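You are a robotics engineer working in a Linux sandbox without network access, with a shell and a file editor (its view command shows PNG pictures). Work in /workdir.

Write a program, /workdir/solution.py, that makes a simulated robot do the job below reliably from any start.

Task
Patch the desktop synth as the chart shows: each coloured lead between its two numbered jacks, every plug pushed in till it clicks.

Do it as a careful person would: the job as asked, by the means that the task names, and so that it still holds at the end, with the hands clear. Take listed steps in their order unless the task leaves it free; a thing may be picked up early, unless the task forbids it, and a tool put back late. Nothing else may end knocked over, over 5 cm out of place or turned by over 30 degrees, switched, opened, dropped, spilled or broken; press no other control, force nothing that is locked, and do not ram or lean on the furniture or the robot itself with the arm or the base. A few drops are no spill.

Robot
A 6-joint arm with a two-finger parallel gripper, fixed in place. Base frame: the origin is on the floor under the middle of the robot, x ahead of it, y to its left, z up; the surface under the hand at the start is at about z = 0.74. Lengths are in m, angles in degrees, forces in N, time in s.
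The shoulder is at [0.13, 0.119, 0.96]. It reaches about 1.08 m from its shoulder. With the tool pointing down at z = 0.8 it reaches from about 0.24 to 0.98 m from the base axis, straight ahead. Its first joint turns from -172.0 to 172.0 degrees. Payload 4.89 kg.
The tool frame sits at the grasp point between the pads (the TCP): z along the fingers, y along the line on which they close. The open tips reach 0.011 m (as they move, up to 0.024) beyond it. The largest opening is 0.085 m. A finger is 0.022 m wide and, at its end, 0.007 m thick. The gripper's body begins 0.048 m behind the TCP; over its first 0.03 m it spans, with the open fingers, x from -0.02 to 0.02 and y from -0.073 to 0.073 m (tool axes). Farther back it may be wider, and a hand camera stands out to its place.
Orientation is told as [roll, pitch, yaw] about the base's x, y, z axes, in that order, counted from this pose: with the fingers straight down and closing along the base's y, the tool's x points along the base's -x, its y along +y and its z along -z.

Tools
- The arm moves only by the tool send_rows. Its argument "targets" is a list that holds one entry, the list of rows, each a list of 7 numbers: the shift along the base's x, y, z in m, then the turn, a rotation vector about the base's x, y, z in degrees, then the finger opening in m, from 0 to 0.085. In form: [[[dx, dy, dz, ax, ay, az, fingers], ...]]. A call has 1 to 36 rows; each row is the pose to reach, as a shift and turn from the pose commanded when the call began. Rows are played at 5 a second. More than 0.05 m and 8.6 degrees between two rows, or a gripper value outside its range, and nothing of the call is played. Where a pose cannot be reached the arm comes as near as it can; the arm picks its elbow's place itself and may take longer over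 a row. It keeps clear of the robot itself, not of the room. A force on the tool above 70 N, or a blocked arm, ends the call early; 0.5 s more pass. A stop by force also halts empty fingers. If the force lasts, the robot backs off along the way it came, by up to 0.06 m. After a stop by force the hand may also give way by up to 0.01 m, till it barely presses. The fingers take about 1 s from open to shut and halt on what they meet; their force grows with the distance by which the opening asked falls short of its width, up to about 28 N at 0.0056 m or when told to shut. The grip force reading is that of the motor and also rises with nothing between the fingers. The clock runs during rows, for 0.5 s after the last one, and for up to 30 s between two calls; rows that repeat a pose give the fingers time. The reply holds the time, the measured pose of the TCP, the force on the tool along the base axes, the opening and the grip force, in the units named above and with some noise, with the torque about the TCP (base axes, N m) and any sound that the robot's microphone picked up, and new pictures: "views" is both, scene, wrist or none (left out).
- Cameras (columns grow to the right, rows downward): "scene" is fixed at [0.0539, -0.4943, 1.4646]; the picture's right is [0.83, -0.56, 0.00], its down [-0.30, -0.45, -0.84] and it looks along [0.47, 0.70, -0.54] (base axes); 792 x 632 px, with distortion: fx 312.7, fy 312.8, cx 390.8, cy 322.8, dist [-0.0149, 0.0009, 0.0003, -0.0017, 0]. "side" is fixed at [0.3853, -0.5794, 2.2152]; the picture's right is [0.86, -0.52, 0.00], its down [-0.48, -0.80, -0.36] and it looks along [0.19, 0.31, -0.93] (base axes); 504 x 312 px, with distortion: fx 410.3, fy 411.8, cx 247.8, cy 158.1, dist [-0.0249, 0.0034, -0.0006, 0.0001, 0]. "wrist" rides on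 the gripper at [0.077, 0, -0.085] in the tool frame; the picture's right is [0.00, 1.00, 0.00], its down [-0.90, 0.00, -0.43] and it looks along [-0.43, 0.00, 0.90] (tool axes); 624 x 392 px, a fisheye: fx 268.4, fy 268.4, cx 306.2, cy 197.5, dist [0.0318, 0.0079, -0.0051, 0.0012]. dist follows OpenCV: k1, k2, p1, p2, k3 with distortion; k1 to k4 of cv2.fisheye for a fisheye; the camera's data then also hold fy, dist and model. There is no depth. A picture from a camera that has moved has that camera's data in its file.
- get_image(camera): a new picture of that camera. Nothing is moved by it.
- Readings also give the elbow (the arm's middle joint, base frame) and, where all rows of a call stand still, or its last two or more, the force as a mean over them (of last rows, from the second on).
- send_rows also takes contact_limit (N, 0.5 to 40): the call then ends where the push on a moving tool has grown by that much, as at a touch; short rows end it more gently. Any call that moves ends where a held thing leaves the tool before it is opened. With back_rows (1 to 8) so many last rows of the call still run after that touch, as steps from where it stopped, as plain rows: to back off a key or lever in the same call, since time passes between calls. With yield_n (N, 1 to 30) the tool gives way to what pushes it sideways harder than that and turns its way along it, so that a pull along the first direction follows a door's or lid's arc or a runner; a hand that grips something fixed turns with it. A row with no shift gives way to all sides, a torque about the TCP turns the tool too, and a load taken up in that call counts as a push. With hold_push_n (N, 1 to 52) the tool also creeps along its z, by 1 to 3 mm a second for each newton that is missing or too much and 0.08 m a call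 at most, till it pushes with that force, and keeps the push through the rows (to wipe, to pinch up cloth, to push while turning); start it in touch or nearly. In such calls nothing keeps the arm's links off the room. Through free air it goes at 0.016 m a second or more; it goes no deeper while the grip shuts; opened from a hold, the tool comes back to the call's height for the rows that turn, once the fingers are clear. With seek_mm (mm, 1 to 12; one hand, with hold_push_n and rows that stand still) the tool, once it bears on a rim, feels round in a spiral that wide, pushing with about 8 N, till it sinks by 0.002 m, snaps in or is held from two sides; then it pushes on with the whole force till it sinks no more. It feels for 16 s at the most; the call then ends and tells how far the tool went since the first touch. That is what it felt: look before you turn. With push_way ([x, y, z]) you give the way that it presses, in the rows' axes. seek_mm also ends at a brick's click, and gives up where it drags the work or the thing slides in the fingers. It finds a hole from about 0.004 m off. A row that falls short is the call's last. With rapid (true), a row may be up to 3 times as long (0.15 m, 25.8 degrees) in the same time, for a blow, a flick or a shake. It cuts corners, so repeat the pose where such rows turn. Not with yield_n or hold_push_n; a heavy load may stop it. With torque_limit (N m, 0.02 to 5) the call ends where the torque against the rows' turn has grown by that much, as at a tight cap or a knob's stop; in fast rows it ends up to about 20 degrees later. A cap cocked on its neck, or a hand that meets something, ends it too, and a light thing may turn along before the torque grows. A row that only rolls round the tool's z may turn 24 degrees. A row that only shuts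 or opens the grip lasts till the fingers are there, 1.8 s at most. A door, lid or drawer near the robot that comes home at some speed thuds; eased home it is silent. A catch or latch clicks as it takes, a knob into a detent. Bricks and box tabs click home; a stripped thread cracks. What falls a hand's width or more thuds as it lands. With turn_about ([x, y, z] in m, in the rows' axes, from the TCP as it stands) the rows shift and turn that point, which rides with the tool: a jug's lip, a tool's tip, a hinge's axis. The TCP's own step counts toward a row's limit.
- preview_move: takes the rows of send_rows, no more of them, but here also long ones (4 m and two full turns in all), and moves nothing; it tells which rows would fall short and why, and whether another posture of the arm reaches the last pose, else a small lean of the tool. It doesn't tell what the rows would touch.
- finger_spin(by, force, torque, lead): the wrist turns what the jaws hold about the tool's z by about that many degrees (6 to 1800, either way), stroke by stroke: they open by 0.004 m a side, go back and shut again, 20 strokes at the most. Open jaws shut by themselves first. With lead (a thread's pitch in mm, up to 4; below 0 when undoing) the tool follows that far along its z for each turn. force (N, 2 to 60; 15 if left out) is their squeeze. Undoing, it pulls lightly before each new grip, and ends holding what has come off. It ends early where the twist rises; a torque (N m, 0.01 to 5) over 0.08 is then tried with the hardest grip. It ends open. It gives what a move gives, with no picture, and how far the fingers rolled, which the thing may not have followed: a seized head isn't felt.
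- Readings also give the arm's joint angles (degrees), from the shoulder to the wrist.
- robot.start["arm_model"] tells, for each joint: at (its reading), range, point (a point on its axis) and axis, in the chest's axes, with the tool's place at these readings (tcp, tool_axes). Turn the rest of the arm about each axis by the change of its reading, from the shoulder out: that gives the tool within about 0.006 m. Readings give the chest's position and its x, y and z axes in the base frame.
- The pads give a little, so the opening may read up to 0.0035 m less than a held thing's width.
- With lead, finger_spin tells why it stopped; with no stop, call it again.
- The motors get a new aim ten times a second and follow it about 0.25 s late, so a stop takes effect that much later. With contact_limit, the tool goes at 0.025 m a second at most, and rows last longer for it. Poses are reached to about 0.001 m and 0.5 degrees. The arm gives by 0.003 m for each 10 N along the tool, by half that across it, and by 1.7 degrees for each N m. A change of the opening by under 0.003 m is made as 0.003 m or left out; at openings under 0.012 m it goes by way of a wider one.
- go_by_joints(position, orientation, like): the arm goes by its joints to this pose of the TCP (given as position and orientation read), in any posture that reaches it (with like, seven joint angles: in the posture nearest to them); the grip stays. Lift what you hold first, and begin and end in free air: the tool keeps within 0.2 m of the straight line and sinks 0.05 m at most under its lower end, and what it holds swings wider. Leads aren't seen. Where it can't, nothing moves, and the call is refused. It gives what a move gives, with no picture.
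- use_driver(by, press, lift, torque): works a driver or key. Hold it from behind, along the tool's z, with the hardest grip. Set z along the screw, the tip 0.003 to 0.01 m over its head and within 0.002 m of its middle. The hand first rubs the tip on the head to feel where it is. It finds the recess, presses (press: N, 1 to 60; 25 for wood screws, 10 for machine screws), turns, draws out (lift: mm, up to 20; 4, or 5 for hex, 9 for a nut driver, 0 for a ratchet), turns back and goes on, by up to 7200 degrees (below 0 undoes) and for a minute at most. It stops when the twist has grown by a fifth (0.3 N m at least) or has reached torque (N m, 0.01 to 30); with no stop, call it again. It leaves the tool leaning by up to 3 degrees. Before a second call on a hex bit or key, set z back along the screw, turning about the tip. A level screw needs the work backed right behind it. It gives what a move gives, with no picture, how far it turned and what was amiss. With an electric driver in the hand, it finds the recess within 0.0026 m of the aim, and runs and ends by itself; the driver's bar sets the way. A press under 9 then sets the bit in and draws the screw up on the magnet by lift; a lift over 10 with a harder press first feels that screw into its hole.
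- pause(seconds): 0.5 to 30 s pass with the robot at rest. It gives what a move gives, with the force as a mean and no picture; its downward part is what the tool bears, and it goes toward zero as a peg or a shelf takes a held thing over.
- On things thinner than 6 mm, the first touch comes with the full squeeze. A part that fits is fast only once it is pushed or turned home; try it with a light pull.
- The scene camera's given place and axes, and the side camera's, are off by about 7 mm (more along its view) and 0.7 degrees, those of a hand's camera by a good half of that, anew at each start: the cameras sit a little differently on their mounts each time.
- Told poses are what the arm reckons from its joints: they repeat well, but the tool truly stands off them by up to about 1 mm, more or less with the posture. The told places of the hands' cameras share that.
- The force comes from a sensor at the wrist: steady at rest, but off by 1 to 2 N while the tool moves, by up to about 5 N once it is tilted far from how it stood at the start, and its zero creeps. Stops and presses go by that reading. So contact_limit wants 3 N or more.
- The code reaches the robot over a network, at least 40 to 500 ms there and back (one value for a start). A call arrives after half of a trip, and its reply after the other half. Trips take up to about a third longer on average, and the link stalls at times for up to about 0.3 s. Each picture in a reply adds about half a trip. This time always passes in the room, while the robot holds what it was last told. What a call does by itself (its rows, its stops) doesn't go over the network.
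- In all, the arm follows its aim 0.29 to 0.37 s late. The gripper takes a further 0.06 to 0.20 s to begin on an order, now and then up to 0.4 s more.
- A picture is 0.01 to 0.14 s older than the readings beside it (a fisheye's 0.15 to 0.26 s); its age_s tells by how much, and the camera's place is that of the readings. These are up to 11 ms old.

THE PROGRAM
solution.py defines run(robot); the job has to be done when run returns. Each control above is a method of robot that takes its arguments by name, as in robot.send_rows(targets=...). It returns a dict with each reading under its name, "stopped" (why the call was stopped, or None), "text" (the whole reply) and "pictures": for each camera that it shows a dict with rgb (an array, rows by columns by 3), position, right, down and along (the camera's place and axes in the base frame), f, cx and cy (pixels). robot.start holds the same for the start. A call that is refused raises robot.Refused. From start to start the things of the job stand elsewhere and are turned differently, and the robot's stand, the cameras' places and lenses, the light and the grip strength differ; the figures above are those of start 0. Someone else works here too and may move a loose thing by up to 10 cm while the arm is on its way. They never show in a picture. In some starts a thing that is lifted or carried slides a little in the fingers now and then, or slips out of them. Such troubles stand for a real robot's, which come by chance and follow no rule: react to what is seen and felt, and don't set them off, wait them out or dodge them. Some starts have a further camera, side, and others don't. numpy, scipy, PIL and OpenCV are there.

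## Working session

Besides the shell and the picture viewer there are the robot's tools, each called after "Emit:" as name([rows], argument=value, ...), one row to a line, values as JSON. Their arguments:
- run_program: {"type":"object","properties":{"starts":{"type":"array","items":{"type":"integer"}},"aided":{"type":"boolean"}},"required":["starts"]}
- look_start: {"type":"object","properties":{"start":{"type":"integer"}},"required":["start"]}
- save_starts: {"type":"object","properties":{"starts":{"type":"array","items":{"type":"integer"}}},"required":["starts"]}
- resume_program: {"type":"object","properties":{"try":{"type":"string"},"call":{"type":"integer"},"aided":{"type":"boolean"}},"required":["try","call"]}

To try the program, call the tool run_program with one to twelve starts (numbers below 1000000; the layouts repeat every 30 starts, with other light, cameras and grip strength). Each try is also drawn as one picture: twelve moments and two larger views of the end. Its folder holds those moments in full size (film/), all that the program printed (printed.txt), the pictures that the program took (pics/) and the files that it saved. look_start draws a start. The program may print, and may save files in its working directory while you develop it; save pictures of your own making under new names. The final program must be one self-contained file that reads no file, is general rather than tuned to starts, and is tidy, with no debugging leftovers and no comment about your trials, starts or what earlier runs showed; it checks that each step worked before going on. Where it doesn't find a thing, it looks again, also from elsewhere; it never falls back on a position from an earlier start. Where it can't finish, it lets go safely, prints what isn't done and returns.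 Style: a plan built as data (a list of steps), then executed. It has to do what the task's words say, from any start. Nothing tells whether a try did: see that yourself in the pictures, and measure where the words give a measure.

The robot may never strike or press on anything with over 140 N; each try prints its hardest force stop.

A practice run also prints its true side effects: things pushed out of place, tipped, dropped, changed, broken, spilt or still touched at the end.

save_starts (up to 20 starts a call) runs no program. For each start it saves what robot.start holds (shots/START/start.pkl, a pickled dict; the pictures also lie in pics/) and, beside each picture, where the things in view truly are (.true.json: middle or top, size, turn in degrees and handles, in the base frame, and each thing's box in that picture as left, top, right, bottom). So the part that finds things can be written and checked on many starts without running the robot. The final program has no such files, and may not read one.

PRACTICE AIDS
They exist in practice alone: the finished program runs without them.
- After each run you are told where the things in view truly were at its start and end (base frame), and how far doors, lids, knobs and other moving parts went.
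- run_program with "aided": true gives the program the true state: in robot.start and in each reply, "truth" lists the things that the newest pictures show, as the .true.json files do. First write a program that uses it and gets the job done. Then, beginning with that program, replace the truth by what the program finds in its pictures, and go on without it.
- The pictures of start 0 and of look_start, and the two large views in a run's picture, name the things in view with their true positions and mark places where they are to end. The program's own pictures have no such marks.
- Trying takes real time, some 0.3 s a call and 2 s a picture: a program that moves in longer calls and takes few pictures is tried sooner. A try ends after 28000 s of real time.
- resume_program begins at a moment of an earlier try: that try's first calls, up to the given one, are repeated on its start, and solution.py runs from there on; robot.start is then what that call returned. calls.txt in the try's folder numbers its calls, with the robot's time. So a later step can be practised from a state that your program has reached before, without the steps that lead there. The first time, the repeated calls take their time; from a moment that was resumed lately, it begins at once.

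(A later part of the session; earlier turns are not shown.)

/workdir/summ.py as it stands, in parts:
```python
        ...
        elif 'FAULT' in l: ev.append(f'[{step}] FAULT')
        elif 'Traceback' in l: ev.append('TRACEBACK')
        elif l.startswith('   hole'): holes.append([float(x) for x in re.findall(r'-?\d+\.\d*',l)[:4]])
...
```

Emit:
run_program(starts=[33,34,36,37,38,40,44,45], aided=true)

```text
start 33: the program ran to its end; ended at 619 s after 276 calls; force stops 0; side effects: none; picture: runs/016_start33/film.png
truly, at the start (base frame, m): red synth lead middle [0.708, 0.244, 0.758]; red synth plug middle [0.812, 0.262, 0.762], turned -91.0 degrees; red synth plug middle [0.811, 0.222, 0.762], turned -91.0 degrees; yellow synth lead middle [0.707, 0.164, 0.758]; yellow synth plug middle [0.81, 0.182, 0.762], turned -91.0 degrees; yellow synth plug middle [0.809, 0.142, 0.762], turned -91.0 degrees; blue synth lead middle [0.705, 0.085, 0.758]; blue synth plug middle [0.809, 0.102, 0.762], turned -91.0 degrees; blue synth plug middle [0.808, 0.062, 0.762], turned -91.0 degrees; green synth lead middle [0.693, -0.488, 0.758]; green synth plug middle [0.797, -0.47, 0.762], turned -91.0 degrees; green synth plug middle [0.797, -0.51, 0.762], turned -91.0 degrees; white synth lead middle [0.692, -0.57, 0.758]; white synth plug middle [0.796, -0.552, 0.762], turned -91.0 degrees; white synth plug middle [0.795, -0.592, 0.762], turned -91.0 degrees; kitchen scale tare button middle [0.644, 0.495, 0.899], slid to -0.0 (shut 0.0, open 0.002)
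truly, at the end (base frame, m): red synth lead middle [0.45, -0.03, 0.773]; red synth plug middle [0.547, 0.003, 0.8], turned -91.0 degrees; red synth plug middle [0.546, -0.065, 0.8], turned -91.0 degrees; yellow synth lead middle [0.451, -0.14, 0.778]; yellow synth plug middle [0.545, -0.099, 0.8], turned 89.0 degrees; yellow synth plug middle [0.544, -0.167, 0.8], turned 89.0 degrees; blue synth lead middle [0.447, -0.178, 0.777]; blue synth plug middle [0.544, -0.133, 0.8], turned -91.0 degrees; blue synth plug middle [0.542, -0.235, 0.8], turned -91.0 degrees; green synth lead middle [0.445, -0.299, 0.772]; green synth plug middle [0.542, -0.269, 0.8], turned -91.0 degrees; green synth plug middle [0.541, -0.337, 0.8], turned -91.0 degrees; white synth lead middle [0.444, -0.35, 0.774]; white synth plug middle [0.541, -0.303, 0.8], turned -91.0 degrees; white synth plug middle [0.539, -0.405, 0.8], turned -91.0 degrees; desktop synth middle [0.584, -0.202, 0.821], turned -91.0 degrees
truly, parts that move: kitchen scale tare button slides from 0 (shut) to 2 (open) mm: -0 at the start, -0 to -0 on the way, -0 at the end; heated propagator warmth selector turns from 0 (shut) to 150 (open) degrees: 0 at the start, 0 to 0 on the way, 0 at the end
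Setback: the plug has left the fingers.
Setback: the plug has left the fingers.
Setback: the plug has left the fingers.
Setback: the plug has left the fingers.

start 34: the program ran to its end; ended at 735 s after 286 calls; force stops 0; side effects: none; picture: runs/016_start34/film.png
truly, at the start (base frame, m): red synth lead middle [0.695, 0.235, 0.758]; red synth plug middle [0.798, 0.255, 0.762], turned -90.0 degrees; red synth plug middle [0.798, 0.215, 0.762], turned -90.0 degrees; yellow synth lead middle [0.695, 0.155, 0.758]; yellow synth plug middle [0.798, 0.175, 0.762], turned -90.0 degrees; yellow synth plug middle [0.798, 0.135, 0.762], turned -90.0 degrees; blue synth lead middle [0.694, 0.076, 0.758]; blue synth plug middle [0.798, 0.095, 0.762], turned -90.0 degrees; blue synth plug middle [0.798, 0.055, 0.762], turned -90.0 degrees; green synth lead middle [0.694, -0.497, 0.758]; green synth plug middle [0.798, -0.477, 0.762], turned -90.0 degrees; green synth plug middle [0.798, -0.517, 0.762], turned -90.0 degrees; white synth lead middle [0.695, -0.579, 0.758]; white synth plug middle [0.798, -0.559, 0.762], turned -90.0 degrees; white synth plug middle [0.798, -0.599, 0.762], turned -90.0 degrees; kitchen scale tare button middle [0.644, 0.495, 0.899], slid to -0.0 (shut 0.0, open 0.002)
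truly, at the end (base frame, m): red synth lead middle [0.439, -0.048, 0.783]; red synth plug middle [0.537, -0.077, 0.8], turned 90.0 degrees; red synth plug middle [0.537, -0.009, 0.8], turned 90.0 degrees; yellow synth lead middle [0.442, -0.145, 0.772]; yellow synth plug middle [0.538, -0.111, 0.8], turned -90.0 degrees; yellow synth plug middle [0.538, -0.179, 0.8], turned -90.0 degrees; blue synth lead middle [0.441, -0.194, 0.775]; blue synth plug middle [0.538, -0.145, 0.8], turned -90.0 degrees; blue synth plug middle [0.537, -0.247, 0.8], turned -90.0 degrees; green synth lead middle [0.442, -0.313, 0.772]; green synth plug middle [0.539, -0.281, 0.8], turned -90.0 degrees; green synth plug middle [0.539, -0.349, 0.8], turned -90.0 degrees; white synth lead middle [0.442, -0.364, 0.774]; white synth plug middle [0.539, -0.315, 0.8], turned -90.0 degrees; white synth plug middle [0.539, -0.417, 0.8], turned -90.0 degrees; desktop synth middle [0.58, -0.213, 0.821], turned -90.0 degrees
truly, parts that move: kitchen scale tare button slides from 0 (shut) to 2 (open) mm: -0 at the start, -0 to -0 on the way, -0 at the end; heated propagator lamp switch turns from 0 (shut) to 48 (open) degrees: -0 at the start, -0 to -0 on the way, -0 at the end; heated propagator warmth selector turns from 0 (shut) to 150 (open) degrees: 0 at the start, 0 to 0 on the way, 0 at the end
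Setback: the plug has left the fingers.
Setback: the plug has left the fingers.
Setback: the plug has left the fingers.
Setback: the plug has left the fingers.

start 36: the program ran to its end; ended at 809 s after 297 calls; force stops 0; side effects: none; picture: runs/016_start36/film.png
truly, at the start (base frame, m): red synth lead middle [0.734, 0.299, 0.758]; red synth plug middle [0.837, 0.32, 0.762], turned -90.0 degrees; red synth plug middle [0.837, 0.28, 0.762], turned -90.0 degrees; yellow synth lead middle [0.734, 0.22, 0.758]; yellow synth plug middle [0.837, 0.24, 0.762], turned -90.0 degrees; yellow synth plug middle [0.838, 0.2, 0.762], turned -90.0 degrees; blue synth lead middle [0.734, 0.14, 0.758]; blue synth plug middle [0.838, 0.16, 0.762], turned -90.0 degrees; blue synth plug middle [0.838, 0.12, 0.762], turned -90.0 degrees; green synth lead middle [0.735, -0.433, 0.758]; green synth plug middle [0.839, -0.412, 0.762], turned -90.0 degrees; green synth plug middle [0.839, -0.452, 0.762], turned -90.0 degrees; white synth lead middle [0.735, -0.515, 0.758]; white synth plug middle [0.839, -0.494, 0.762], turned -90.0 degrees; white synth plug middle [0.839, -0.534, 0.762], turned -90.0 degrees; desktop synth middle [0.619, -0.149, 0.821], turned -90.0 degrees
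truly, at the end (base frame, m): red synth lead middle [0.482, 0.02, 0.772]; red synth plug middle [0.578, 0.055, 0.8], turned -90.0 degrees; red synth plug middle [0.578, -0.013, 0.8], turned -90.0 degrees; yellow synth lead middle [0.523, 0.389, 0.742]; yellow synth plug middle [0.516, 0.282, 0.747], turned 169.0 degrees; yellow synth plug middle [0.481, 0.296, 0.747], turned 171.0 degrees; blue synth lead middle [0.484, -0.132, 0.771]; blue synth plug middle [0.578, -0.081, 0.8], turned -90.0 degrees; blue synth plug middle [0.579, -0.183, 0.8], turned -90.0 degrees; green synth lead middle [0.482, -0.247, 0.772]; green synth plug middle [0.579, -0.217, 0.8], turned -90.0 degrees; green synth plug middle [0.579, -0.285, 0.8], turned -90.0 degrees; white synth lead middle [0.483, -0.301, 0.773]; white synth plug middle [0.579, -0.251, 0.8], turned -90.0 degrees; white synth plug middle [0.579, -0.353, 0.8], turned -90.0 degrees; desktop synth middle [0.62, -0.149, 0.821], turned -90.0 degrees
truly, parts that move: kitchen scale tare button slides from 0 (shut) to 2 (open) mm: -0 at the start, -0 to -0 on the way, -0 at the end; heated propagator lamp switch turns from 0 (shut) to 48 (open) degrees: -0 at the start, -0 to -0 on the way, -0 at the end; heated propagator warmth selector turns from 0 (shut) to 150 (open) degrees: 0 at the start, 0 to 0 on the way, 0 at the end
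Setback: the plug has left the fingers.
Setback: the fingers missed the yellow plug.
Setback: the plug has left the fingers.
Setback: no yellow plug lies where it can be picked up.
Setback: no yellow plug lies where it can be picked up.
Setback: no yellow plug lies where it can be picked up.
Setback: no yellow plug lies where it can be picked up.
Setback: no yellow plug lies where it can be picked up.
Setback: no yellow plug lies where it can be picked up.
Setback: no yellow plug lies where it can be picked up.
Setback: the plug has left the fingers.
Setback: the plug has left the fingers.
Not done: the yellow plug is not home in jack 4.
Not done: the yellow plug is not home in jack 6.

start 37: the program ran to its end; ended at 1034 s after 436 calls; force stops 0; side effects: none; picture: runs/016_start37/film.png
truly, at the start (base frame, m): red synth lead middle [0.666, 0.211, 0.758]; red synth plug middle [0.768, 0.236, 0.762], turned -87.0 degrees; red synth plug middle [0.77, 0.196, 0.762], turned -87.0 degrees; yellow synth lead middle [0.67, 0.131, 0.758]; yellow synth plug middle [0.772, 0.156, 0.762], turned -87.0 degrees; yellow synth plug middle [0.774, 0.116, 0.762], turned -87.0 degrees; blue synth lead middle [0.674, 0.052, 0.758]; blue synth plug middle [0.776, 0.076, 0.762], turned -87.0 degrees; blue synth plug middle [0.778, 0.036, 0.762], turned -87.0 degrees; green synth lead middle [0.701, -0.52, 0.758]; green synth plug middle [0.803, -0.495, 0.762], turned -87.0 degrees; green synth plug middle [0.805, -0.535, 0.762], turned -87.0 degrees; white synth lead middle [0.705, -0.602, 0.758]; white synth plug middle [0.807, -0.577, 0.762], turned -87.0 degrees; white synth plug middle [0.809, -0.617, 0.762], turned -87.0 degrees; kitchen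 scale tare button middle [0.644, 0.445, 0.899], slid to -0.0 (shut 0.0, open 0.002)
truly, at the end (base frame, m): red synth lead middle [0.448, -0.088, 0.771]; red synth plug middle [0.532, -0.107, 0.8], turned -88.0 degrees; red synth plug middle [0.531, -0.039, 0.8], turned -88.0 degrees; yellow synth lead middle [0.44, -0.177, 0.771]; yellow synth plug middle [0.534, -0.141, 0.8], turned -88.0 degrees; yellow synth plug middle [0.537, -0.209, 0.8], turned -88.0 degrees; blue synth lead middle [0.441, -0.229, 0.775]; blue synth plug middle [0.536, -0.175, 0.8], turned -88.0 degrees; blue synth plug middle [0.539, -0.277, 0.8], turned -88.0 degrees; green synth lead middle [0.445, -0.347, 0.772]; green synth plug middle [0.54, -0.311, 0.8], turned -88.0 degrees; green synth plug middle [0.542, -0.379, 0.8], turned -88.0 degrees; white synth lead middle [0.446, -0.398, 0.775]; white synth plug middle [0.541, -0.345, 0.8], turned -88.0 degrees; white synth plug middle [0.544, -0.447, 0.8], turned -87.0 degrees; desktop synth middle [0.579, -0.241, 0.821], turned -88.0 degrees
truly, parts that move: kitchen scale tare button slides from 0 (shut) to 2 (open) mm: -0 at the start, -0 to -0 on the way, -0 at the end; heated propagator lamp switch turns from 0 (shut) to 48 (open) degrees: -0 at the start, -0 to -0 on the way, -0 at the end
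Setback: the plug has left the fingers.
Setback: the fingers missed the red plug.
Setback: the fingers missed the red plug.
Setback: the fingers missed the red plug.
Setback: the plug has left the fingers.
Setback: the red plug is not in jack 1.
Setback: the plug has left the fingers.
Setback: the plug has left the fingers.
Setback: the red plug does not click in jack 1.

start 38: the program ran to its end; ended at 795 s after 295 calls; force stops 0; side effects: ds yellow a on the floor; ds yellow b on the floor; picture: runs/016_start38/film.png
truly, at the start (base frame, m): red synth lead middle [0.638, 0.208, 0.758]; red synth plug middle [0.741, 0.231, 0.762], turned -88.0 degrees; red synth plug middle [0.742, 0.191, 0.762], turned -88.0 degrees; yellow synth lead middle [0.641, 0.128, 0.758]; yellow synth plug middle [0.743, 0.151, 0.762], turned -88.0 degrees; yellow synth plug middle [0.744, 0.111, 0.762], turned -88.0 degrees; blue synth lead middle [0.642, 0.048, 0.758]; blue synth plug middle [0.745, 0.071, 0.762], turned -88.0 degrees; blue synth plug middle [0.746, 0.031, 0.762], turned -88.0 degrees; green synth lead middle [0.658, -0.524, 0.758]; green synth plug middle [0.761, -0.501, 0.762], turned -88.0 degrees; green synth plug middle [0.762, -0.541, 0.762], turned -88.0 degrees; white synth lead middle [0.661, -0.606, 0.758]; white synth plug middle [0.764, -0.583, 0.762], turned -88.0 degrees; white synth plug middle [0.765, -0.623, 0.762], turned -88.0 degrees; kitchen scale tare button middle [0.594, 0.445, 0.899], slid to -0.0 (shut 0.0, open 0.002)
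truly, at the end (base frame, m): red synth lead middle [0.394, -0.075, 0.771]; red synth plug middle [0.489, -0.041, 0.8], turned -88.0 degrees; red synth plug middle [0.491, -0.108, 0.8], turned -88.0 degrees; yellow synth lead middle [0.278, -0.458, 0.004]; yellow synth plug middle [0.235, -0.366, 0.007], turned 4.0 degrees; blue synth lead middle [0.41, -0.229, 0.775]; blue synth plug middle [0.495, -0.278, 0.8], turned -89.0 degrees; blue synth plug middle [0.493, -0.177, 0.8], turned -88.0 degrees; green synth lead middle [0.401, -0.347, 0.772]; green synth plug middle [0.496, -0.312, 0.8], turned -88.0 degrees; green synth plug middle [0.498, -0.38, 0.8], turned -88.0 degrees; white synth lead middle [0.402, -0.398, 0.774]; white synth plug middle [0.497, -0.346, 0.8], turned -88.0 degrees; white synth plug middle [0.5, -0.448, 0.8], turned -89.0 degrees; desktop synth middle [0.536, -0.243, 0.821], turned -88.0 degrees; synth patching board middle [0.634, -0.201, 0.767], turned -88.0 degrees
truly, parts that move: kitchen scale tare button slides from 0 (shut) to 2 (open) mm: -0 at the start, -0 to -0 on the way, -0 at the end; heated propagator warmth selector turns from 0 (shut) to 150 (open) degrees: 0 at the start, 0 to 0 on the way, 0 at the end; heated propagator lamp switch turns from 0 (shut) to 48 (open) degrees: -0 at the start, -0 to -0 on the way, -0 at the end; toaster browning dial turns from 0 (shut) to 250 (open) degrees: 100 at the start, 100 to 100 on the way, 100 at the end
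Setback: the plug has left the fingers.
Setback: the plug has left the fingers.
Setback: the plug has left the fingers.
Setback: no yellow plug lies where it can be picked up.
Setback: no yellow plug lies where it can be picked up.
Setback: no yellow plug lies where it can be picked up.
Setback: no yellow plug lies where it can be picked up.
Setback: no yellow plug lies where it can be picked up.
Setback: no yellow plug lies where it can be picked up.
Setback: no yellow plug lies where it can be picked up.
Setback: no yellow plug lies where it can be picked up.
Setback: the plug has left the fingers.
Not done: the yellow plug is not home in jack 4.
Not done: the yellow plug is not home in jack 6.

start 40: the program ran to its end; ended at 688 s after 315 calls; force stops 0; side effects: none; picture: runs/016_start40/film.png
truly, at the start (base frame, m): red synth lead middle [0.6, 0.242, 0.758]; red synth plug middle [0.703, 0.263, 0.762], turned -90.0 degrees; red synth plug middle [0.704, 0.223, 0.762], turned -90.0 degrees; yellow synth lead middle [0.601, 0.162, 0.758]; yellow synth plug middle [0.704, 0.183, 0.762], turned -90.0 degrees; yellow synth plug middle [0.704, 0.143, 0.762], turned -90.0 degrees; blue synth lead middle [0.601, 0.083, 0.758]; blue synth plug middle [0.704, 0.103, 0.762], turned -90.0 degrees; blue synth plug middle [0.704, 0.063, 0.762], turned -90.0 degrees; green synth lead middle [0.604, -0.49, 0.758]; green synth plug middle [0.707, -0.469, 0.762], turned -90.0 degrees; green synth plug middle [0.707, -0.509, 0.762], turned -90.0 degrees; white synth lead middle [0.604, -0.572, 0.758]; white synth plug middle [0.708, -0.551, 0.762], turned -90.0 degrees; white synth plug middle [0.708, -0.591, 0.762], turned -90.0 degrees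; patch chart middle [0.869, 0.124, 0.873], turned -90.0 degrees
truly, at the end (base frame, m): red synth lead middle [0.359, -0.045, 0.772]; red synth plug middle [0.446, -0.07, 0.8], turned -90.0 degrees; red synth plug middle [0.445, -0.003, 0.8], turned -90.0 degrees; yellow synth lead middle [0.35, -0.135, 0.772]; yellow synth plug middle [0.446, -0.104, 0.8], turned -90.0 degrees; yellow synth plug middle [0.446, -0.172, 0.8], turned -90.0 degrees; blue synth lead middle [0.35, -0.189, 0.774]; blue synth plug middle [0.446, -0.138, 0.8], turned -90.0 degrees; blue synth plug middle [0.447, -0.24, 0.8], turned -90.0 degrees; green synth lead middle [0.35, -0.309, 0.772]; green synth plug middle [0.447, -0.274, 0.8], turned -90.0 degrees; green synth plug middle [0.447, -0.342, 0.8], turned -89.0 degrees; white synth lead middle [0.351, -0.358, 0.775]; white synth plug middle [0.447, -0.308, 0.8], turned -90.0 degrees; white synth plug middle [0.448, -0.41, 0.8], turned -90.0 degrees; desktop synth middle [0.487, -0.206, 0.821], turned -90.0 degrees
truly, parts that move: kitchen scale tare button slides from 0 (shut) to 2 (open) mm: -0 at the start, -0 to -0 on the way, -0 at the end
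Setback: the plug has left the fingers.
Setback: the plug has left the fingers.
Setback: the fingers missed the red plug.
Setback: the plug has left the fingers.
Setback: the plug has left the fingers.
Setback: the plug has left the fingers.
Setback: the red plug is no longer where it was.

start 44: the program ran to its end; ended at 644 s after 278 calls; force stops 0; side effects: none; picture: runs/016_start44/film.png
truly, at the start (base frame, m): red synth lead middle [0.693, 0.244, 0.758]; red synth plug middle [0.796, 0.265, 0.762], turned -90.0 degrees; red synth plug middle [0.797, 0.225, 0.762], turned -90.0 degrees; yellow synth lead middle [0.694, 0.165, 0.758]; yellow synth plug middle [0.797, 0.185, 0.762], turned -90.0 degrees; yellow synth plug middle [0.797, 0.145, 0.762], turned -90.0 degrees; blue synth lead middle [0.694, 0.085, 0.758]; blue synth plug middle [0.797, 0.105, 0.762], turned -90.0 degrees; blue synth plug middle [0.797, 0.065, 0.762], turned -90.0 degrees; green synth lead middle [0.696, -0.488, 0.758]; green synth plug middle [0.8, -0.467, 0.762], turned -90.0 degrees; green synth plug middle [0.8, -0.507, 0.762], turned -90.0 degrees; white synth lead middle [0.697, -0.57, 0.758]; white synth plug middle [0.8, -0.549, 0.762], turned -90.0 degrees; white synth plug middle [0.8, -0.589, 0.762], turned -90.0 degrees; desktop synth middle [0.58, -0.204, 0.821], turned -90.0 degrees
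truly, at the end (base frame, m): red synth lead middle [0.442, -0.035, 0.773]; red synth plug middle [0.538, 0.0, 0.8], turned -90.0 degrees; red synth plug middle [0.538, -0.068, 0.8], turned -90.0 degrees; yellow synth lead middle [0.443, -0.136, 0.771]; yellow synth plug middle [0.539, -0.102, 0.8], turned -90.0 degrees; yellow synth plug middle [0.539, -0.17, 0.8], turned -90.0 degrees; blue synth lead middle [0.453, -0.188, 0.778]; blue synth plug middle [0.539, -0.238, 0.8], turned -90.0 degrees; blue synth plug middle [0.539, -0.136, 0.8], turned -89.0 degrees; green synth lead middle [0.44, -0.312, 0.786]; green synth plug middle [0.54, -0.34, 0.8], turned 90.0 degrees; green synth plug middle [0.538, -0.272, 0.8], turned -90.0 degrees; white synth lead middle [0.441, -0.356, 0.779]; white synth plug middle [0.539, -0.306, 0.8], turned -90.0 degrees; white synth plug middle [0.54, -0.408, 0.8], turned -90.0 degrees; desktop synth middle [0.58, -0.204, 0.821], turned -90.0 degrees
truly, parts that move: heated propagator lamp switch turns from 0 (shut) to 48 (open) degrees: -0 at the start, -0 to -0 on the way, -0 at the end; heated propagator warmth selector turns from 0 (shut) to 150 (open) degrees: 0 at the start, 0 to 0 on the way, 0 at the end
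Setback: the plug has left the fingers.
Setback: the plug has left the fingers.
Setback: the plug has left the fingers.
Setback: the plug has left the fingers.

start 45: the program ran to its end; ended at 864 s after 326 calls; force stops 0; side effects: none; picture: runs/016_start45/film.png
truly, at the start (base frame, m): red synth lead middle [0.655, 0.287, 0.758]; red synth plug middle [0.758, 0.306, 0.762], turned -90.0 degrees; red synth plug middle [0.758, 0.266, 0.762], turned -90.0 degrees; yellow synth lead middle [0.655, 0.207, 0.758]; yellow synth plug middle [0.758, 0.226, 0.762], turned -90.0 degrees; yellow synth plug middle [0.758, 0.186, 0.762], turned -90.0 degrees; blue synth lead middle [0.654, 0.128, 0.758]; blue synth plug middle [0.758, 0.146, 0.762], turned -90.0 degrees; blue synth plug middle [0.758, 0.106, 0.762], turned -90.0 degrees; green synth lead middle [0.651, -0.445, 0.758]; green synth plug middle [0.755, -0.426, 0.762], turned -90.0 degrees; green synth plug middle [0.755, -0.466, 0.762], turned -90.0 degrees; white synth lead middle [0.651, -0.527, 0.758]; white synth plug middle [0.755, -0.508, 0.762], turned -90.0 degrees; white synth plug middle [0.754, -0.548, 0.762], turned -90.0 degrees; desktop synth middle [0.537, -0.161, 0.821], turned -90.0 degrees
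truly, at the end (base frame, m): red synth lead middle [0.402, 0.007, 0.771]; red synth plug middle [0.498, 0.044, 0.8], turned -90.0 degrees; red synth plug middle [0.498, -0.024, 0.8], turned -90.0 degrees; yellow synth lead middle [0.401, -0.09, 0.771]; yellow synth plug middle [0.497, -0.058, 0.8], turned -90.0 degrees; yellow synth plug middle [0.497, -0.126, 0.8], turned -90.0 degrees; blue synth lead middle [0.401, -0.141, 0.774]; blue synth plug middle [0.497, -0.092, 0.8], turned -90.0 degrees; blue synth plug middle [0.496, -0.194, 0.8], turned -90.0 degrees; green synth lead middle [0.399, -0.257, 0.772]; green synth plug middle [0.496, -0.228, 0.8], turned -90.0 degrees; green synth plug middle [0.495, -0.296, 0.8], turned -90.0 degrees; white synth lead middle [0.4, -0.311, 0.774]; white synth plug middle [0.496, -0.262, 0.8], turned -90.0 degrees; white synth plug middle [0.496, -0.364, 0.8], turned -90.0 degrees; desktop synth middle [0.538, -0.16, 0.821], turned -90.0 degrees
truly, parts that move: kitchen scale tare button slides from 0 (shut) to 2 (open) mm: -0 at the start, -0 to -0 on the way, -0 at the end; heated propagator lamp switch turns from 0 (shut) to 48 (open) degrees: -0 at the start, -0 to -0 on the way, -0 at the end
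Setback: the plug has left the fingers.
Setback: the red plug is not in jack 1.
Setback: the plug has left the fingers.
Setback: the plug has left the fingers.
Setback: the plug has left the fingers.
```

```bash
cd /workdir && sed -i "s/        elif 'Traceback'/        elif 'FAULT' in l: ev.append(f'[{step}] FAULT')\n        elif 'Traceback'/" summ.py && python3 summ.py 016
```

```text
016_start33 ['END 10 t 618.8 cpu 21'] searches 15 finds 9 min take 0.89
    hole v -0.8 -0.4 h -0.1 1.2 above -0.1 1.3  gap -2.6 3.4 match 0.92
    [lay_out yellow 4 -1] FAULT; [lay_out yellow 4 -1] heard thud@59; [lay_out yellow 4 -1] the plug has left the fingers; [lay_out yellow 4 1] FAULT; [lay_out yellow 4 1] heard thud@72; [lay_out yellow 4 1] the plug has left the fingers; [lay_out yellow 6 -1] FAULT; [lay_out yellow 6 -1] heard thud@85; [lay_out yellow 6 -1] the plug has left the fingers; [insert yellow 4] stop insert.find_hole@105; [insert yellow 4] seek@107; [insert yellow 4] stop insert.push_home@108; [confirm yellow 4] regrip@115; [lay_out blue 5 -1] FAULT; [lay_out blue 5 -1] heard thud, thud@149; [lay_out blue 5 -1] the plug has left the fingers
016_start34 ['END 10 t 734.5 cpu 22'] searches 15 finds 9 min take 0.9
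    hole v -0.4 0.1 h -4.2 0.8 above -0.1 0.3  gap -1.4 9.0 match 0.9
    [lay_out red 3 1] FAULT; [lay_out red 3 1] the plug has left the fingers; [lay_out red 1 -1] FAULT; [lay_out red 1 -1] heard thud@40; [lay_out red 1 -1] the plug has left the fingers; [lay_out red 1 1] FAULT; [lay_out red 1 1] heard thud, thud@54; [lay_out red 1 1] the plug has left the fingers; [insert red 3] FAULT; [insert red 3] the plug has left the fingers; [insert yellow 4] stop insert.find_hole@129; [insert yellow 4] seek@131; [insert yellow 4] stop insert.push_home@132; [confirm yellow 4] regrip@139; [insert blue 5] stop insert.find_hole@177; [insert blue 5] seek@179
016_start36 ['END 8 t 808.7 cpu 33'] searches 78 finds 9 min take 0.93
    hole v 0.1 0.3 h -1.6 1.3 above -0.3 0.6  gap -1.7 1.1 match 0.94
    [lay_out yellow 4 -1] FAULT; [lay_out yellow 4 -1] heard thud@56; [lay_out yellow 4 -1] the plug has left the fingers; [pick yellow 1] the fingers missed the yellow plug; [lay_out yellow 4 1] FAULT; [lay_out yellow 4 1] heard thud@78; [lay_out yellow 4 1] the plug has left the fingers; [pick yellow -1] no yellow plug lies where it can be picked up; [pick yellow -1] no yellow plug lies where it can be picked up; [pick yellow -1] no yellow plug lies where it can be picked up; [pick yellow -1] no yellow plug lies where it can be picked up; [pick yellow -1] no yellow plug lies where it can be picked up; [pick yellow -1] no yellow plug lies where it can be picked up; [pick yellow -1] no yellow plug lies where it can be picked up; [lay_out blue 5 -1] FAULT; [lay_out blue 5 -1] the plug has left the fingers; [lay_out blue 8 -1] FAULT; [lay_out blue 8 -1] heard thud@169; [lay_out blue 8 -1] the plug has left the fingers; [insert blue 5] stop insert.find_hole@189; [insert blue 5] seek@191
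    PRINTED Setback: the plug has left the fingers.
Setback: the fingers missed the yellow plug.
Setback: the plug has left the fingers.
Setback: no yellow plug lies where it can be picked up.
Setback: no yellow plug lies where it can be picked up.
Setback: no yellow plug lies where it can be picked up.
Setback: no yellow plug lies where it can be picked up.
Setback: no yellow plug lies where it can be picked up.
Setback: no yellow plug lies where it can be picked up.
Setback: no yellow plug lies where it can be picked up.
Setback: the plug has left the fingers.
Setback: the plug has left the fingers.
Not done: the yellow plug is not home in jack 4.
Not done: the yellow plug is not home in jack 6.
016_start37 ['END 10 t 1034.2 cpu 29'] searches 20 finds 9 min take 0.78
    hole v -6.2 0.4 h -0.5 5.1 above -0.1 0.9  gap -9.1 13.9 match -0.02
    [lay_out red 3 1] FAULT; [lay_out red 3 1] heard thud@22; [lay_out red 3 1] the plug has left the fingers; [pick red -1] the fingers missed the red plug; [pick red -1] the fingers missed the red plug; [pick red -1] the fingers missed the red plug; [lay_out red 1 -1] FAULT; [lay_out red 1 -1] heard thud, thud@61; [lay_out red 1 -1] the plug has left the fingers; [insert red 1] stop insert.find_hole@81; [insert red 1] seek@83; [confirm red 1] the red plug is not in jack 1; [lay_out red 3 -1] FAULT; [lay_out red 3 -1] heard thud@103; [lay_out red 3 -1] the plug has left the fingers; [lay_out red 3 1] FAULT; [lay_out red 3 1] heard thud@120; [lay_out red 3 1] the plug has left the fingers; [confirm red 1] regrip@150; [confirm red 1] regrip@159; [confirm red 1] regrip@170; [unplug red 1] regrip@180; [unplug red 1] the red plug does not click in jack 1; [confirm red 1] regrip@214; [confirm blue 5] regrip@306; [confirm blue 8] regrip@334
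016_start38 ['END 8 t 794.9 cpu 29'] searches 86 finds 9 min take 0.88
    hole v -0.3 0.2 h -0.3 0.6 above 0.0 0.4  gap -1.7 1.2 match 0.92
    [lay_out red 3 1] FAULT; [lay_out red 3 1] heard thud@19; [lay_out red 3 1] the plug has left the fingers; [lay_out yellow 4 -1] FAULT; [lay_out yellow 4 -1] heard thud@70; [lay_out yellow 4 -1] the plug has left the fingers; [lay_out yellow 4 1] FAULT; [lay_out yellow 4 1] heard thud, thud, thud, thud@84; [lay_out yellow 4 1] the plug has left the fingers; [pick yellow -1] no yellow plug lies where it can be picked up; [pick yellow -1] no yellow plug lies where it can be picked up; [pick yellow -1] no yellow plug lies where it can be picked up; [pick yellow -1] no yellow plug lies where it can be picked up; [pick yellow -1] no yellow plug lies where it can be picked up; [pick yellow -1] no yellow plug lies where it can be picked up; [pick yellow -1] no yellow plug lies where it can be picked up; [pick yellow -1] no yellow plug lies where it can be picked up; [lay_out blue 5 -1] FAULT; [lay_out blue 5 -1] heard thud@170; [lay_out blue 5 -1] the plug has left the fingers
    PRINTED Setback: the plug has left the fingers.
Setback: the plug has left the fingers.
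Setback: the plug has left the fingers.
Setback: no yellow plug lies where it can be picked up.
Setback: no yellow plug lies where it can be picked up.
Setback: no yellow plug lies where it can be picked up.
Setback: no yellow plug lies where it can be picked up.
Setback: no yellow plug lies where it can be picked up.
Setback: no yellow plug lies where it can be picked up.
Setback: no yellow plug lies where it can be picked up.
Setback: no yellow plug lies where it can be picked up.
Setback: the plug has left the fingers.
Not done: the yellow plug is not home in jack 4.
Not done: the yellow plug is not home in jack 6.
016_start40 ['END 10 t 687.9 cpu 25'] searches 23 finds 9 min take 0.81
    hole v -0.8 0.1 h -0.9 1.7 above -0.2 0.9  gap -1.8 7.4 match 0.89
    [lay_out red 1 -1] FAULT; [lay_out red 1 -1] heard thud@22; [lay_out red 1 -1] the plug has left the fingers; [lay_out red 3 -1] FAULT; [lay_out red 3 -1] heard thud, thud@36; [lay_out red 3 -1] the plug has left the fingers; [pick red 1] the fingers missed the red plug; [lay_out red 1 1] stop lay_out@57; [lay_out red 1 1] heard thud@57; [lay_out red 1 1] the plug has left the fingers; [lay_out red 1 -1] FAULT; [lay_out red 1 -1] heard thud@71; [lay_out red 1 -1] the plug has left the fingers; [lay_out red 3 -1] FAULT; [lay_out red 3 -1] the plug has left the fingers; [pick red 1] the red plug is no longer where it was; [insert red 3] stop insert.find_hole@134; [insert red 3] seek@136; [insert yellow 4] stop insert.find_hole@157; [insert yellow 4] seek@159; [insert yellow 6] stop insert.find_hole@175; [insert yellow 6] seek@177; [insert yellow 6] stop insert.push_home@178; [confirm yellow 6] regrip@185
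016_start44 ['END 10 t 643.6 cpu 22'] searches 15 finds 9 min take 0.93
    hole v -0.6 0.2 h -0.5 2.7 above -0.1 3.2  gap -1.9 6.0 match 0.92
    [lay_out blue 5 -1] FAULT; [lay_out blue 5 -1] heard thud@95; [lay_out blue 5 -1] the plug has left the fingers; [insert blue 8] stop insert.find_hole@115; [insert blue 8] seek@117; [insert blue 8] stop insert.push_home@118; [confirm blue 8] regrip@125; [insert blue 5] FAULT; [insert blue 5] heard thud@140; [insert blue 5] the plug has left the fingers; [lay_out green 9 -1] FAULT; [lay_out green 9 -1] heard thud@172; [lay_out green 9 -1] the plug has left the fingers; [lay_out green 9 -1] FAULT; [lay_out green 9 -1] heard thud@189; [lay_out green 9 -1] the plug has left the fingers
016_start45 ['END 10 t 863.8 cpu 24'] searches 16 finds 9 min take 0.86
    hole v -1.4 0.2 h -3.3 0.7 above -0.0 0.6  gap -1.5 33.7 match 0.55
    [lay_out red 3 1] FAULT; [lay_out red 3 1] heard thud, thud@20; [lay_out red 3 1] the plug has left the fingers; [insert red 1] stop insert.find_hole@40; [insert red 1] seek@42; [insert red 1] stop insert.find_hole@45; [insert red 1] seek@47; [confirm red 1] the red plug is not in jack 1; [lay_out red 1 1] FAULT; [lay_out red 1 1] heard thud@69; [lay_out red 1 1] the plug has left the fingers; [lay_out red 3 -1] FAULT; [lay_out red 3 -1] heard thud@82; [lay_out red 3 -1] the plug has left the fingers; [insert red 3] stop insert.find_hole@102; [insert red 3] seek@104; [insert red 3] stop insert.find_hole@107; [insert red 3] seek@109; [insert red 1] stop insert.find_hole@126; [insert red 1] seek@128; [insert red 1] stop insert.push_home@129; [confirm red 1] regrip@136; [insert yellow 6] FAULT; [insert yellow 6] the plug has left the fingers; [insert green 9] stop insert.find_hole@246; [insert green 9] seek@248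; [insert green 9] stop insert.push_home@249; [confirm green 9] regrip@256
```

```bash
cd /workdir && cat > lg <<'E'
#!/bin/bash
# lg run from to (call numbers)
awk -v a=$2 -v b=$3 '/^[0-9]+ t=/{n=$1} n>=a && n<=b' runs/$1/log.txt | sed 's/STOP.*by as much a*/STOP/; s/ t=[0-9.]*//; s/ T \[[^]]*\]//; s/  */ /g; s/\[ /[/g' | cut -c1-${4:-230}
E
chmod +x lg; ./lg 016_start40 38 62; echo; ./lg 016_start37 24 60
```

```text
38 lay_out [-75.6 -82.1 359.6] 23.7 9.8 0.0 F [-0.6 -0.7 -0.3] w 0.0 PIC
!! SETBACK the plug has left the fingers
===== let_go red
39 let_go.withdraw.grip [-75.6 -82.1 359.6] 23.7 9.8 0.0 F [-0.6 -0.6 -0.3] w 0.0219 
40 let_go.withdraw [-79.5 -83.7 389.2] 23.7 9.8 0.0 F [-0.6 -1. 0.4] w 0.0219 
===== pick red 1
41 pick.search [-65.4 -81.6 125.6] 0.0 0.2 0.3 F [-0.3 -0.4 0.2] w 0.0281 PIC
 seen ['[-159 -113 -53] -14 m0.88', '[-159 -113 -53] -14 m0.88', '[-158 -88 -53] -29 m0.83', '[-204 -96 -53] 154 m0.74', '[-207 -48 -53] 135 m0.71'] TRUE [([-142, -102, -54], -33, 0), ([-141, -120, -52], -13, 4)]
42 pick.look_closer [-159.3 -112.1 27.2] -13.8 9.9 0.1 F [-0.5 -0.7 0.8] w 0.0281 PIC
 seen ['[-159 -114 -53] -15 m0.85', '[-157 -89 -53] -32 m0.75'] TRUE [([-142, -102, -54], -33, 0), ([-141, -120, -52], -13, 4)]
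 take [-159 -114 -53] -15 m0.85 [10. 0.]
43 pick.touch_down [-158.7 -113.5 -2.8] -15.3 9.8 0.1 F [-0.7 -0.6 0.9] w 0.0281 
44 pick.touch_down cont [-158.8 -114.2 -41.9] -15.3 9.9 0.1 F [-0.5 0. 1.6] w 0.0281 STOP red off [0.2 -1.2 -11. ] yaw 2 rise 4 
45 pick.touch_down [-158.8 -114.2 -41.7] -15.3 10.3 -0.2 F [-0.4 -0.2 1.1] w 0.0281 red off [0.2 -1.2 -11.1] yaw 2 rise 4 
46 pick.grip [-158.7 -114.4 -41. ] -15.3 10.3 -0.2 F [-0.8 -0.5 2.8] w 0.0 red off [-0.4 0.9 -11.8] yaw 2 rise 4 
47 pick.withdraw.grip [-158.9 -114.2 -41.4] -15.3 10.3 -0.2 F [-0.8 -0.2 1.4] w 0.0281 red off [0.2 2.9 -11.1] yaw 2 rise 0 
48 pick.withdraw [-163.8 -112. -12.1] -15.3 10.3 -0.2 F [-0.6 0.5 0.4] w 0.0281 
!! SETBACK the fingers missed the red plug
===== let_go red
===== pick red 1
49 pick.search [-118.5 -112.7 125.1] -0.1 -0.1 0.1 F [-0.5 0.3 0.7] w 0.0281 PIC
 seen ['[-158 -109 -53] -12 m0.86', '[-155 -85 -53] -27 m0.82', '[-224 -55 -53] 161 m0.64', '[-223 -55 -53] 161 m0.64'] TRUE [([-139, -97, -52], -31, 3), ([-139, -116, -53], -13, 0)]
50 pick.look_closer [-155.5 -84.3 27.3] -27.3 10.1 -0.2 F [-0.4 -0.5 0.4] w 0.0281 PIC
 seen ['[-157 -110 -53] -14 m0.87', '[-154 -86 -53] -29 m0.81', '[-154 -86 -53] -29 m0.80'] TRUE [([-139, -97, -52], -31, 3), ([-139, -116, -53], -13, 0)]
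 take [-154 -86 -53] -29 m0.81 [10. 0.]
51 pick.touch_down [-154. -86.2 -3.6] -28.8 9.9 0.0 F [-0.7 0. 0.6] w 0.0281 
52 pick.touch_down cont [-153.4 -86. -45.2] -28.7 9.9 0.0 F [-0.6 0.9 3. ] w 0.0281 red off [-1.5 -1.8 -7.4] yaw -2 rise 3 
53 pick.touch_down cont [-153.6 -85.5 -46.5] -28.7 9.9 0.0 F [-0.9 2.1 3.8] w 0.0281 STOP red off [-1.1 -2.2 -6.1] yaw -2 rise 3 
54 pick.touch_down [-153.7 -86.8 -46.2] -28.6 9.9 0.1 F [-0.8 0.4 1.2] w 0.0281 red off [-1.6 -1. -6.4] yaw -3 rise 3 
55 pick.grip [-153.7 -86.7 -46.3] -28.7 9.9 0.1 F [-0.7 0.1 0.5] w 0.0128 red off [-1.7 0.5 -7. ] yaw -0 rise 2 
56 pick [-153.6 -86.5 -21.5] -28.7 9.9 0.1 F [-0.3 0.3 0.3] w 0.0128 red off [-1.7 0.3 -6.8] yaw -0 rise 2 
===== lay_out red 1 1
57 lay_out [-118.7 -86.6 149.2] -16.1 10.0 -0.2 F [-0.5 -0.2 0. ] w 0.0 STOP in row 9: the held thing left the tool; the commande HEARD thud 
!! SETBACK the plug has left the fingers
===== let_go red
58 let_go.withdraw.grip [-118.5 -86.4 149.3] -16.1 10.0 -0.1 F [-0.5 -0.1 -0. ] w 0.0219 
59 let_go.withdraw [-123.5 -85.1 178.9] -16.2 10.1 -0.1 F [-1.1 0. 0. ] w 0.0219 
===== pick red -1
60 pick.search [-108.9 -87. 125.1] 0.0 0.1 -0.1 F [-0.2 0. 0.3] w 0.0281 PIC
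 seen ['[-162 -119 -53] -6 m0.90', '[-165 -91 -53] -20 m0.89', '[-243 -117 -53] -180 m0.73', '[-232 -75 -53] 173 m0.67'] TRUE [([-147, -99, -49], -25, 12), ([-143, -123, -54], -7, 0)]
61 pick.look_closer [-164.7 -90.9 26.6] -19.6 10.0 0.1 F [-0.8 -0.8 0.6] w 0.0281 PIC
 seen ['[-162 -119 -53] -7 m0.92', '[-162 -92 -53] -21 m0.88', '[-162 -92 -53] -21 m0.87'] TRUE [([-147, -99, -49], -25, 12), ([-143, -123, -54], -7, 0)]
 take [-162 -92 -53] -21 m0.88 [10. 0.]
62 pick.touch_down [-161.6 -92.3 -3.2] -21.2 9.9 0.1 F [-1.1 0.2 0.6] w 0.0281 

24 lay_out [-74.6 361.5 252.2] -59.9 10.0 0.3 F [-0.4 0.1 0.2] w 0.0 PIC
!! SETBACK the plug has left the fingers
===== let_go red
25 let_go.withdraw.grip [-74.6 361.5 252.2] -59.9 10.0 0.3 F [-0.4 0.1 0.2] w 0.0221 
26 let_go.withdraw [-77.6 365.7 281.7] -59.9 10.0 0.3 F [0. 0.2 -0.7] w 0.0221 
===== pick red -1
27 pick.search [-64.6 361.5 125.2] -0.1 0.2 -0.2 F [0.4 0.2 -0.3] w 0.0279 PIC
 seen ['[-108 400 -53] -13 m0.88', '[-115 378 -53] 3 m0.86', '[-199 381 -53] 174 m0.66', '[-200 428 -53] 168 m0.63'] TRUE [([-88, 394, -53], -14, 0), ([-97, 378, -53], 4, 0)]
28 pick.look_closer [-108. 399.8 27.4] -13.7 9.8 -0.2 F [0.5 0.3 -0.3] w 0.0279 PIC
 seen ['[-109 401 -53] -14 m0.89', '[-116 378 -53] 2 m0.88', '[-193 431 -53] 157 m0.60', '[-193 431 -53] 156 m0.60'] TRUE [([-88, 394, -53], -14, 0), ([-97, 378, -53], 4, 0)]
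 take [-109 401 -53] -14 m0.89 [10. 0.]
29 pick.touch_down [-108.1 400.7 -3.1] -14.2 10.1 0.2 F [0.3 -0. 0.1] w 0.0279 
30 pick.touch_down cont [-108.9 400.5 -43.8] -14.1 10.1 0.2 F [0.3 0.6 0.5] w 0.0279 STOP red off [-0.9 -25.1 -9.5] yaw 18 rise 0 
31 pick.touch_down [-109.2 400.5 -43.9] -14.2 9.8 -0.2 F [0.2 -0. -0.1] w 0.0279 red off [-0.6 -25. -9.4] yaw 19 rise 0 
32 pick.grip [-109. 401. -42.] -14.2 9.9 -0.2 F [-1. 0.2 4.1] w 0.0 red off [-0.6 -25.5 -11.3] yaw 19 rise 0 
33 pick.withdraw.grip [-109. 401. -41.9] -14.2 9.9 -0.2 F [-0. 0.1 0.2] w 0.0279 red off [-0.6 -25.5 -11.4] yaw 19 rise 0 
34 pick.withdraw [-113.5 401.8 -14. ] -14.2 9.9 -0.2 F [-0.1 0. -0.4] w 0.0279 
!! SETBACK the fingers missed the red plug
===== let_go red
===== pick red -1
35 pick.search [-68.5 399.7 124.1] 0.1 -0.0 0.0 F [-0.3 0.3 -0. ] w 0.0279 PIC
 seen ['[-115 378 -53] 4 m0.88', '[-107 401 -53] -14 m0.88', '[-204 387 -53] 167 m0.65', '[-204 388 -53] 167 m0.65', '[-203 430 -53] 168 m0.64'] TRUE [([-88, 394, -53], -15, 0), ([-97, 378, -53], 4, 0)]
36 pick.look_closer [-114.9 378.1 26.5] 3.5 10.3 -0.2 F [0.4 -0.1 -0.3] w 0.0279 PIC
 seen ['[-108 400 -53] -14 m0.90', '[-118 377 -53] 2 m0.88'] TRUE [([-88, 394, -53], -15, 0), ([-97, 378, -53], 4, 0)]
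 take [-118 377 -53] 2 m0.88 [10. 0.]
37 pick.touch_down [-117.6 377.3 -2.9] 2.1 10.0 0.1 F [0. 0.2 0. ] w 0.0279 
38 pick.touch_down cont [-117.6 377.1 -44.9] 2.1 10.1 0.2 F [-1. -1. 4.8] w 0.0279 red off [1.7 -0.8 -8.4] yaw 2 rise 0 
39 pick.touch_down cont [-117.6 376.9 -45.3] 2.1 10.0 0.1 F [0.1 -0.2 0. ] w 0.0279 STOP red off [1.7 -0.6 -8. ] yaw 2 rise 0 
40 pick.touch_down [-117.1 377.4 -44.5] 2.6 10.0 0.1 F [0.3 0.2 -0.3] w 0.0279 red off [1.2 -1.1 -8.8] yaw 2 rise 0 
41 pick.grip [-117.5 377.2 -41.8] 2.7 10.1 0.0 F [-1.2 0.1 6.5] w 0.0 red off [0.7 -0.1 -11.5] yaw 3 rise 0 
42 pick.withdraw.grip [-117.5 377.2 -41.6] 2.6 10.0 0.1 F [0.1 0.1 -0.3] w 0.0279 red off [1.5 -2.2 -11.7] yaw 3 rise 0 
43 pick.withdraw [-123. 377.6 -15.5] 2.6 10.0 0.1 F [0.3 0.2 -0.7] w 0.0279 
!! SETBACK the fingers missed the red plug
===== let_go red
===== pick red -1
44 pick.search [-77.4 377.6 122.8] -0.2 0.3 -0.2 F [-0.7 0.2 0.2] w 0.0279 PIC
 seen ['[-107 401 -53] -14 m0.93', '[-115 376 -53] 4 m0.92'] TRUE [([-89, 395, -53], -15, 0), ([-97, 377, -53], 5, 0)]
45 pick.look_closer [-107.6 401.3 26.1] -14.4 10.0 0.0 F [0.5 0.3 -0.2] w 0.0279 PIC
 seen ['[-109 402 -53] -15 m0.94', '[-118 377 -53] 3 m0.92', '[-192 431 -53] 158 m0.61', '[-192 431 -53] 159 m0.61'] TRUE [([-89, 395, -53], -15, 0), ([-97, 377, -53], 5, 0)]
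 take [-109 402 -53] -15 m0.94 [10. 0.]
46 pick.touch_down [-108.7 401.5 -3.9] -14.4 10.0 0.0 F [0.1 -0.1 0.2] w 0.0279 
47 pick.touch_down cont [-109. 402.1 -45.6] -14.7 9.9 -0.1 F [-0.3 1. 4.4] w 0.0279 red off [0.2 -27.9 -7.7] yaw 20 rise 0 
48 pick.touch_down cont [-108.9 401.7 -46.6] -14.7 9.8 -0.1 F [0.3 -0. 0.2] w 0.0279 STOP red off [-0.7 -28.7 -6.7] yaw 20 rise 0 
49 pick.touch_down [-108.9 401.9 -45.3] -14.7 9.8 0.0 F [0.3 0.3 -0.1] w 0.0279 red off [-0.7 -28.9 -8. ] yaw 20 rise 0 
50 pick.grip [-108.7 401.3 -41.9] -14.7 10.1 0.0 F [-1.5 -0.3 7.4] w 0.0 red off [-1. -28.4 -11.4] yaw 20 rise 0 
51 pick.withdraw.grip [-108.8 401.3 -41.6] -14.7 10.0 0.0 F [0.3 0.2 -0.1] w 0.0279 red off [-1. -28.4 -11.7] yaw 20 rise 0 
52 pick.withdraw [-113.6 403. -16.2] -14.7 10.0 0.0 F [0.2 -0.1 -0.2] w 0.0279 
!! SETBACK the fingers missed the red plug
===== let_go red
===== pick red -1
53 pick.search [-68.2 400.3 122. ] -0.0 0.1 -0.2 F [-0.3 0.2 -0.1] w 0.0279 PIC
 seen ['[-117 375 -53] 4 m0.95', '[-107 402 -53] -15 m0.94', '[-202 385 -53] 167 m0.66', '[-203 386 -53] 166 m0.66', '[-202 431 -53] 168 m0.65'] TRUE [([-88, 396, -53], -14, 0), ([-98, 376, -53], 5, 0)]
54 pick.look_closer [-116.6 375.8 25.5] 4.0 9.8 0.1 F [0.6 0.3 -0.3] w 0.0279 PIC
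 seen ['[-118 375 -53] 4 m0.96', '[-108 402 -53] -15 m0.94'] TRUE [([-88, 396, -53], -14, 0), ([-98, 376, -53], 5, 0)]
 take [-118 375 -53] 4 m0.96 [10. 0.]
55 pick.touch_down [-118.3 375.7 -3.6] 4.5 9.8 0.1 F [0.3 0.1 0.1] w 0.0279 
56 pick.touch_down cont [-117.8 375.1 -46.7] 4.5 9.8 0.1 F [0.3 0.3 0.1] w 0.0279 red off [0.8 -1.1 -6.6] yaw 1 rise 0 
57 pick.touch_down cont [-117.9 375.1 -48.2] 4.5 9.8 0.1 F [0.1 0.1 0.5] w 0.0279 STOP red off [0.9 -1. -5.1] yaw 1 rise 0 
58 pick.touch_down [-117.7 375. -47.9] 4.1 10.4 0.0 F [0. 0.5 0.2] w 0.0279 red off [0.7 -1. -5.3] yaw 1 rise 0 
59 pick.grip [-117.6 375. -47.9] 4.1 10.3 0.0 F [0.2 0.3 0.2] w 0.0129 red off [0.7 0.1 -4.7] yaw 1 rise 1 
60 pick [-118. 375. -22.6] 4.1 10.3 0.0 F [0.1 0.2 -0.8] w 0.0129 red off [1.1 0. -5. ] yaw 1 rise 1 
===== lay_out red 1 -1
!! FAULT at row 16 of 17
```

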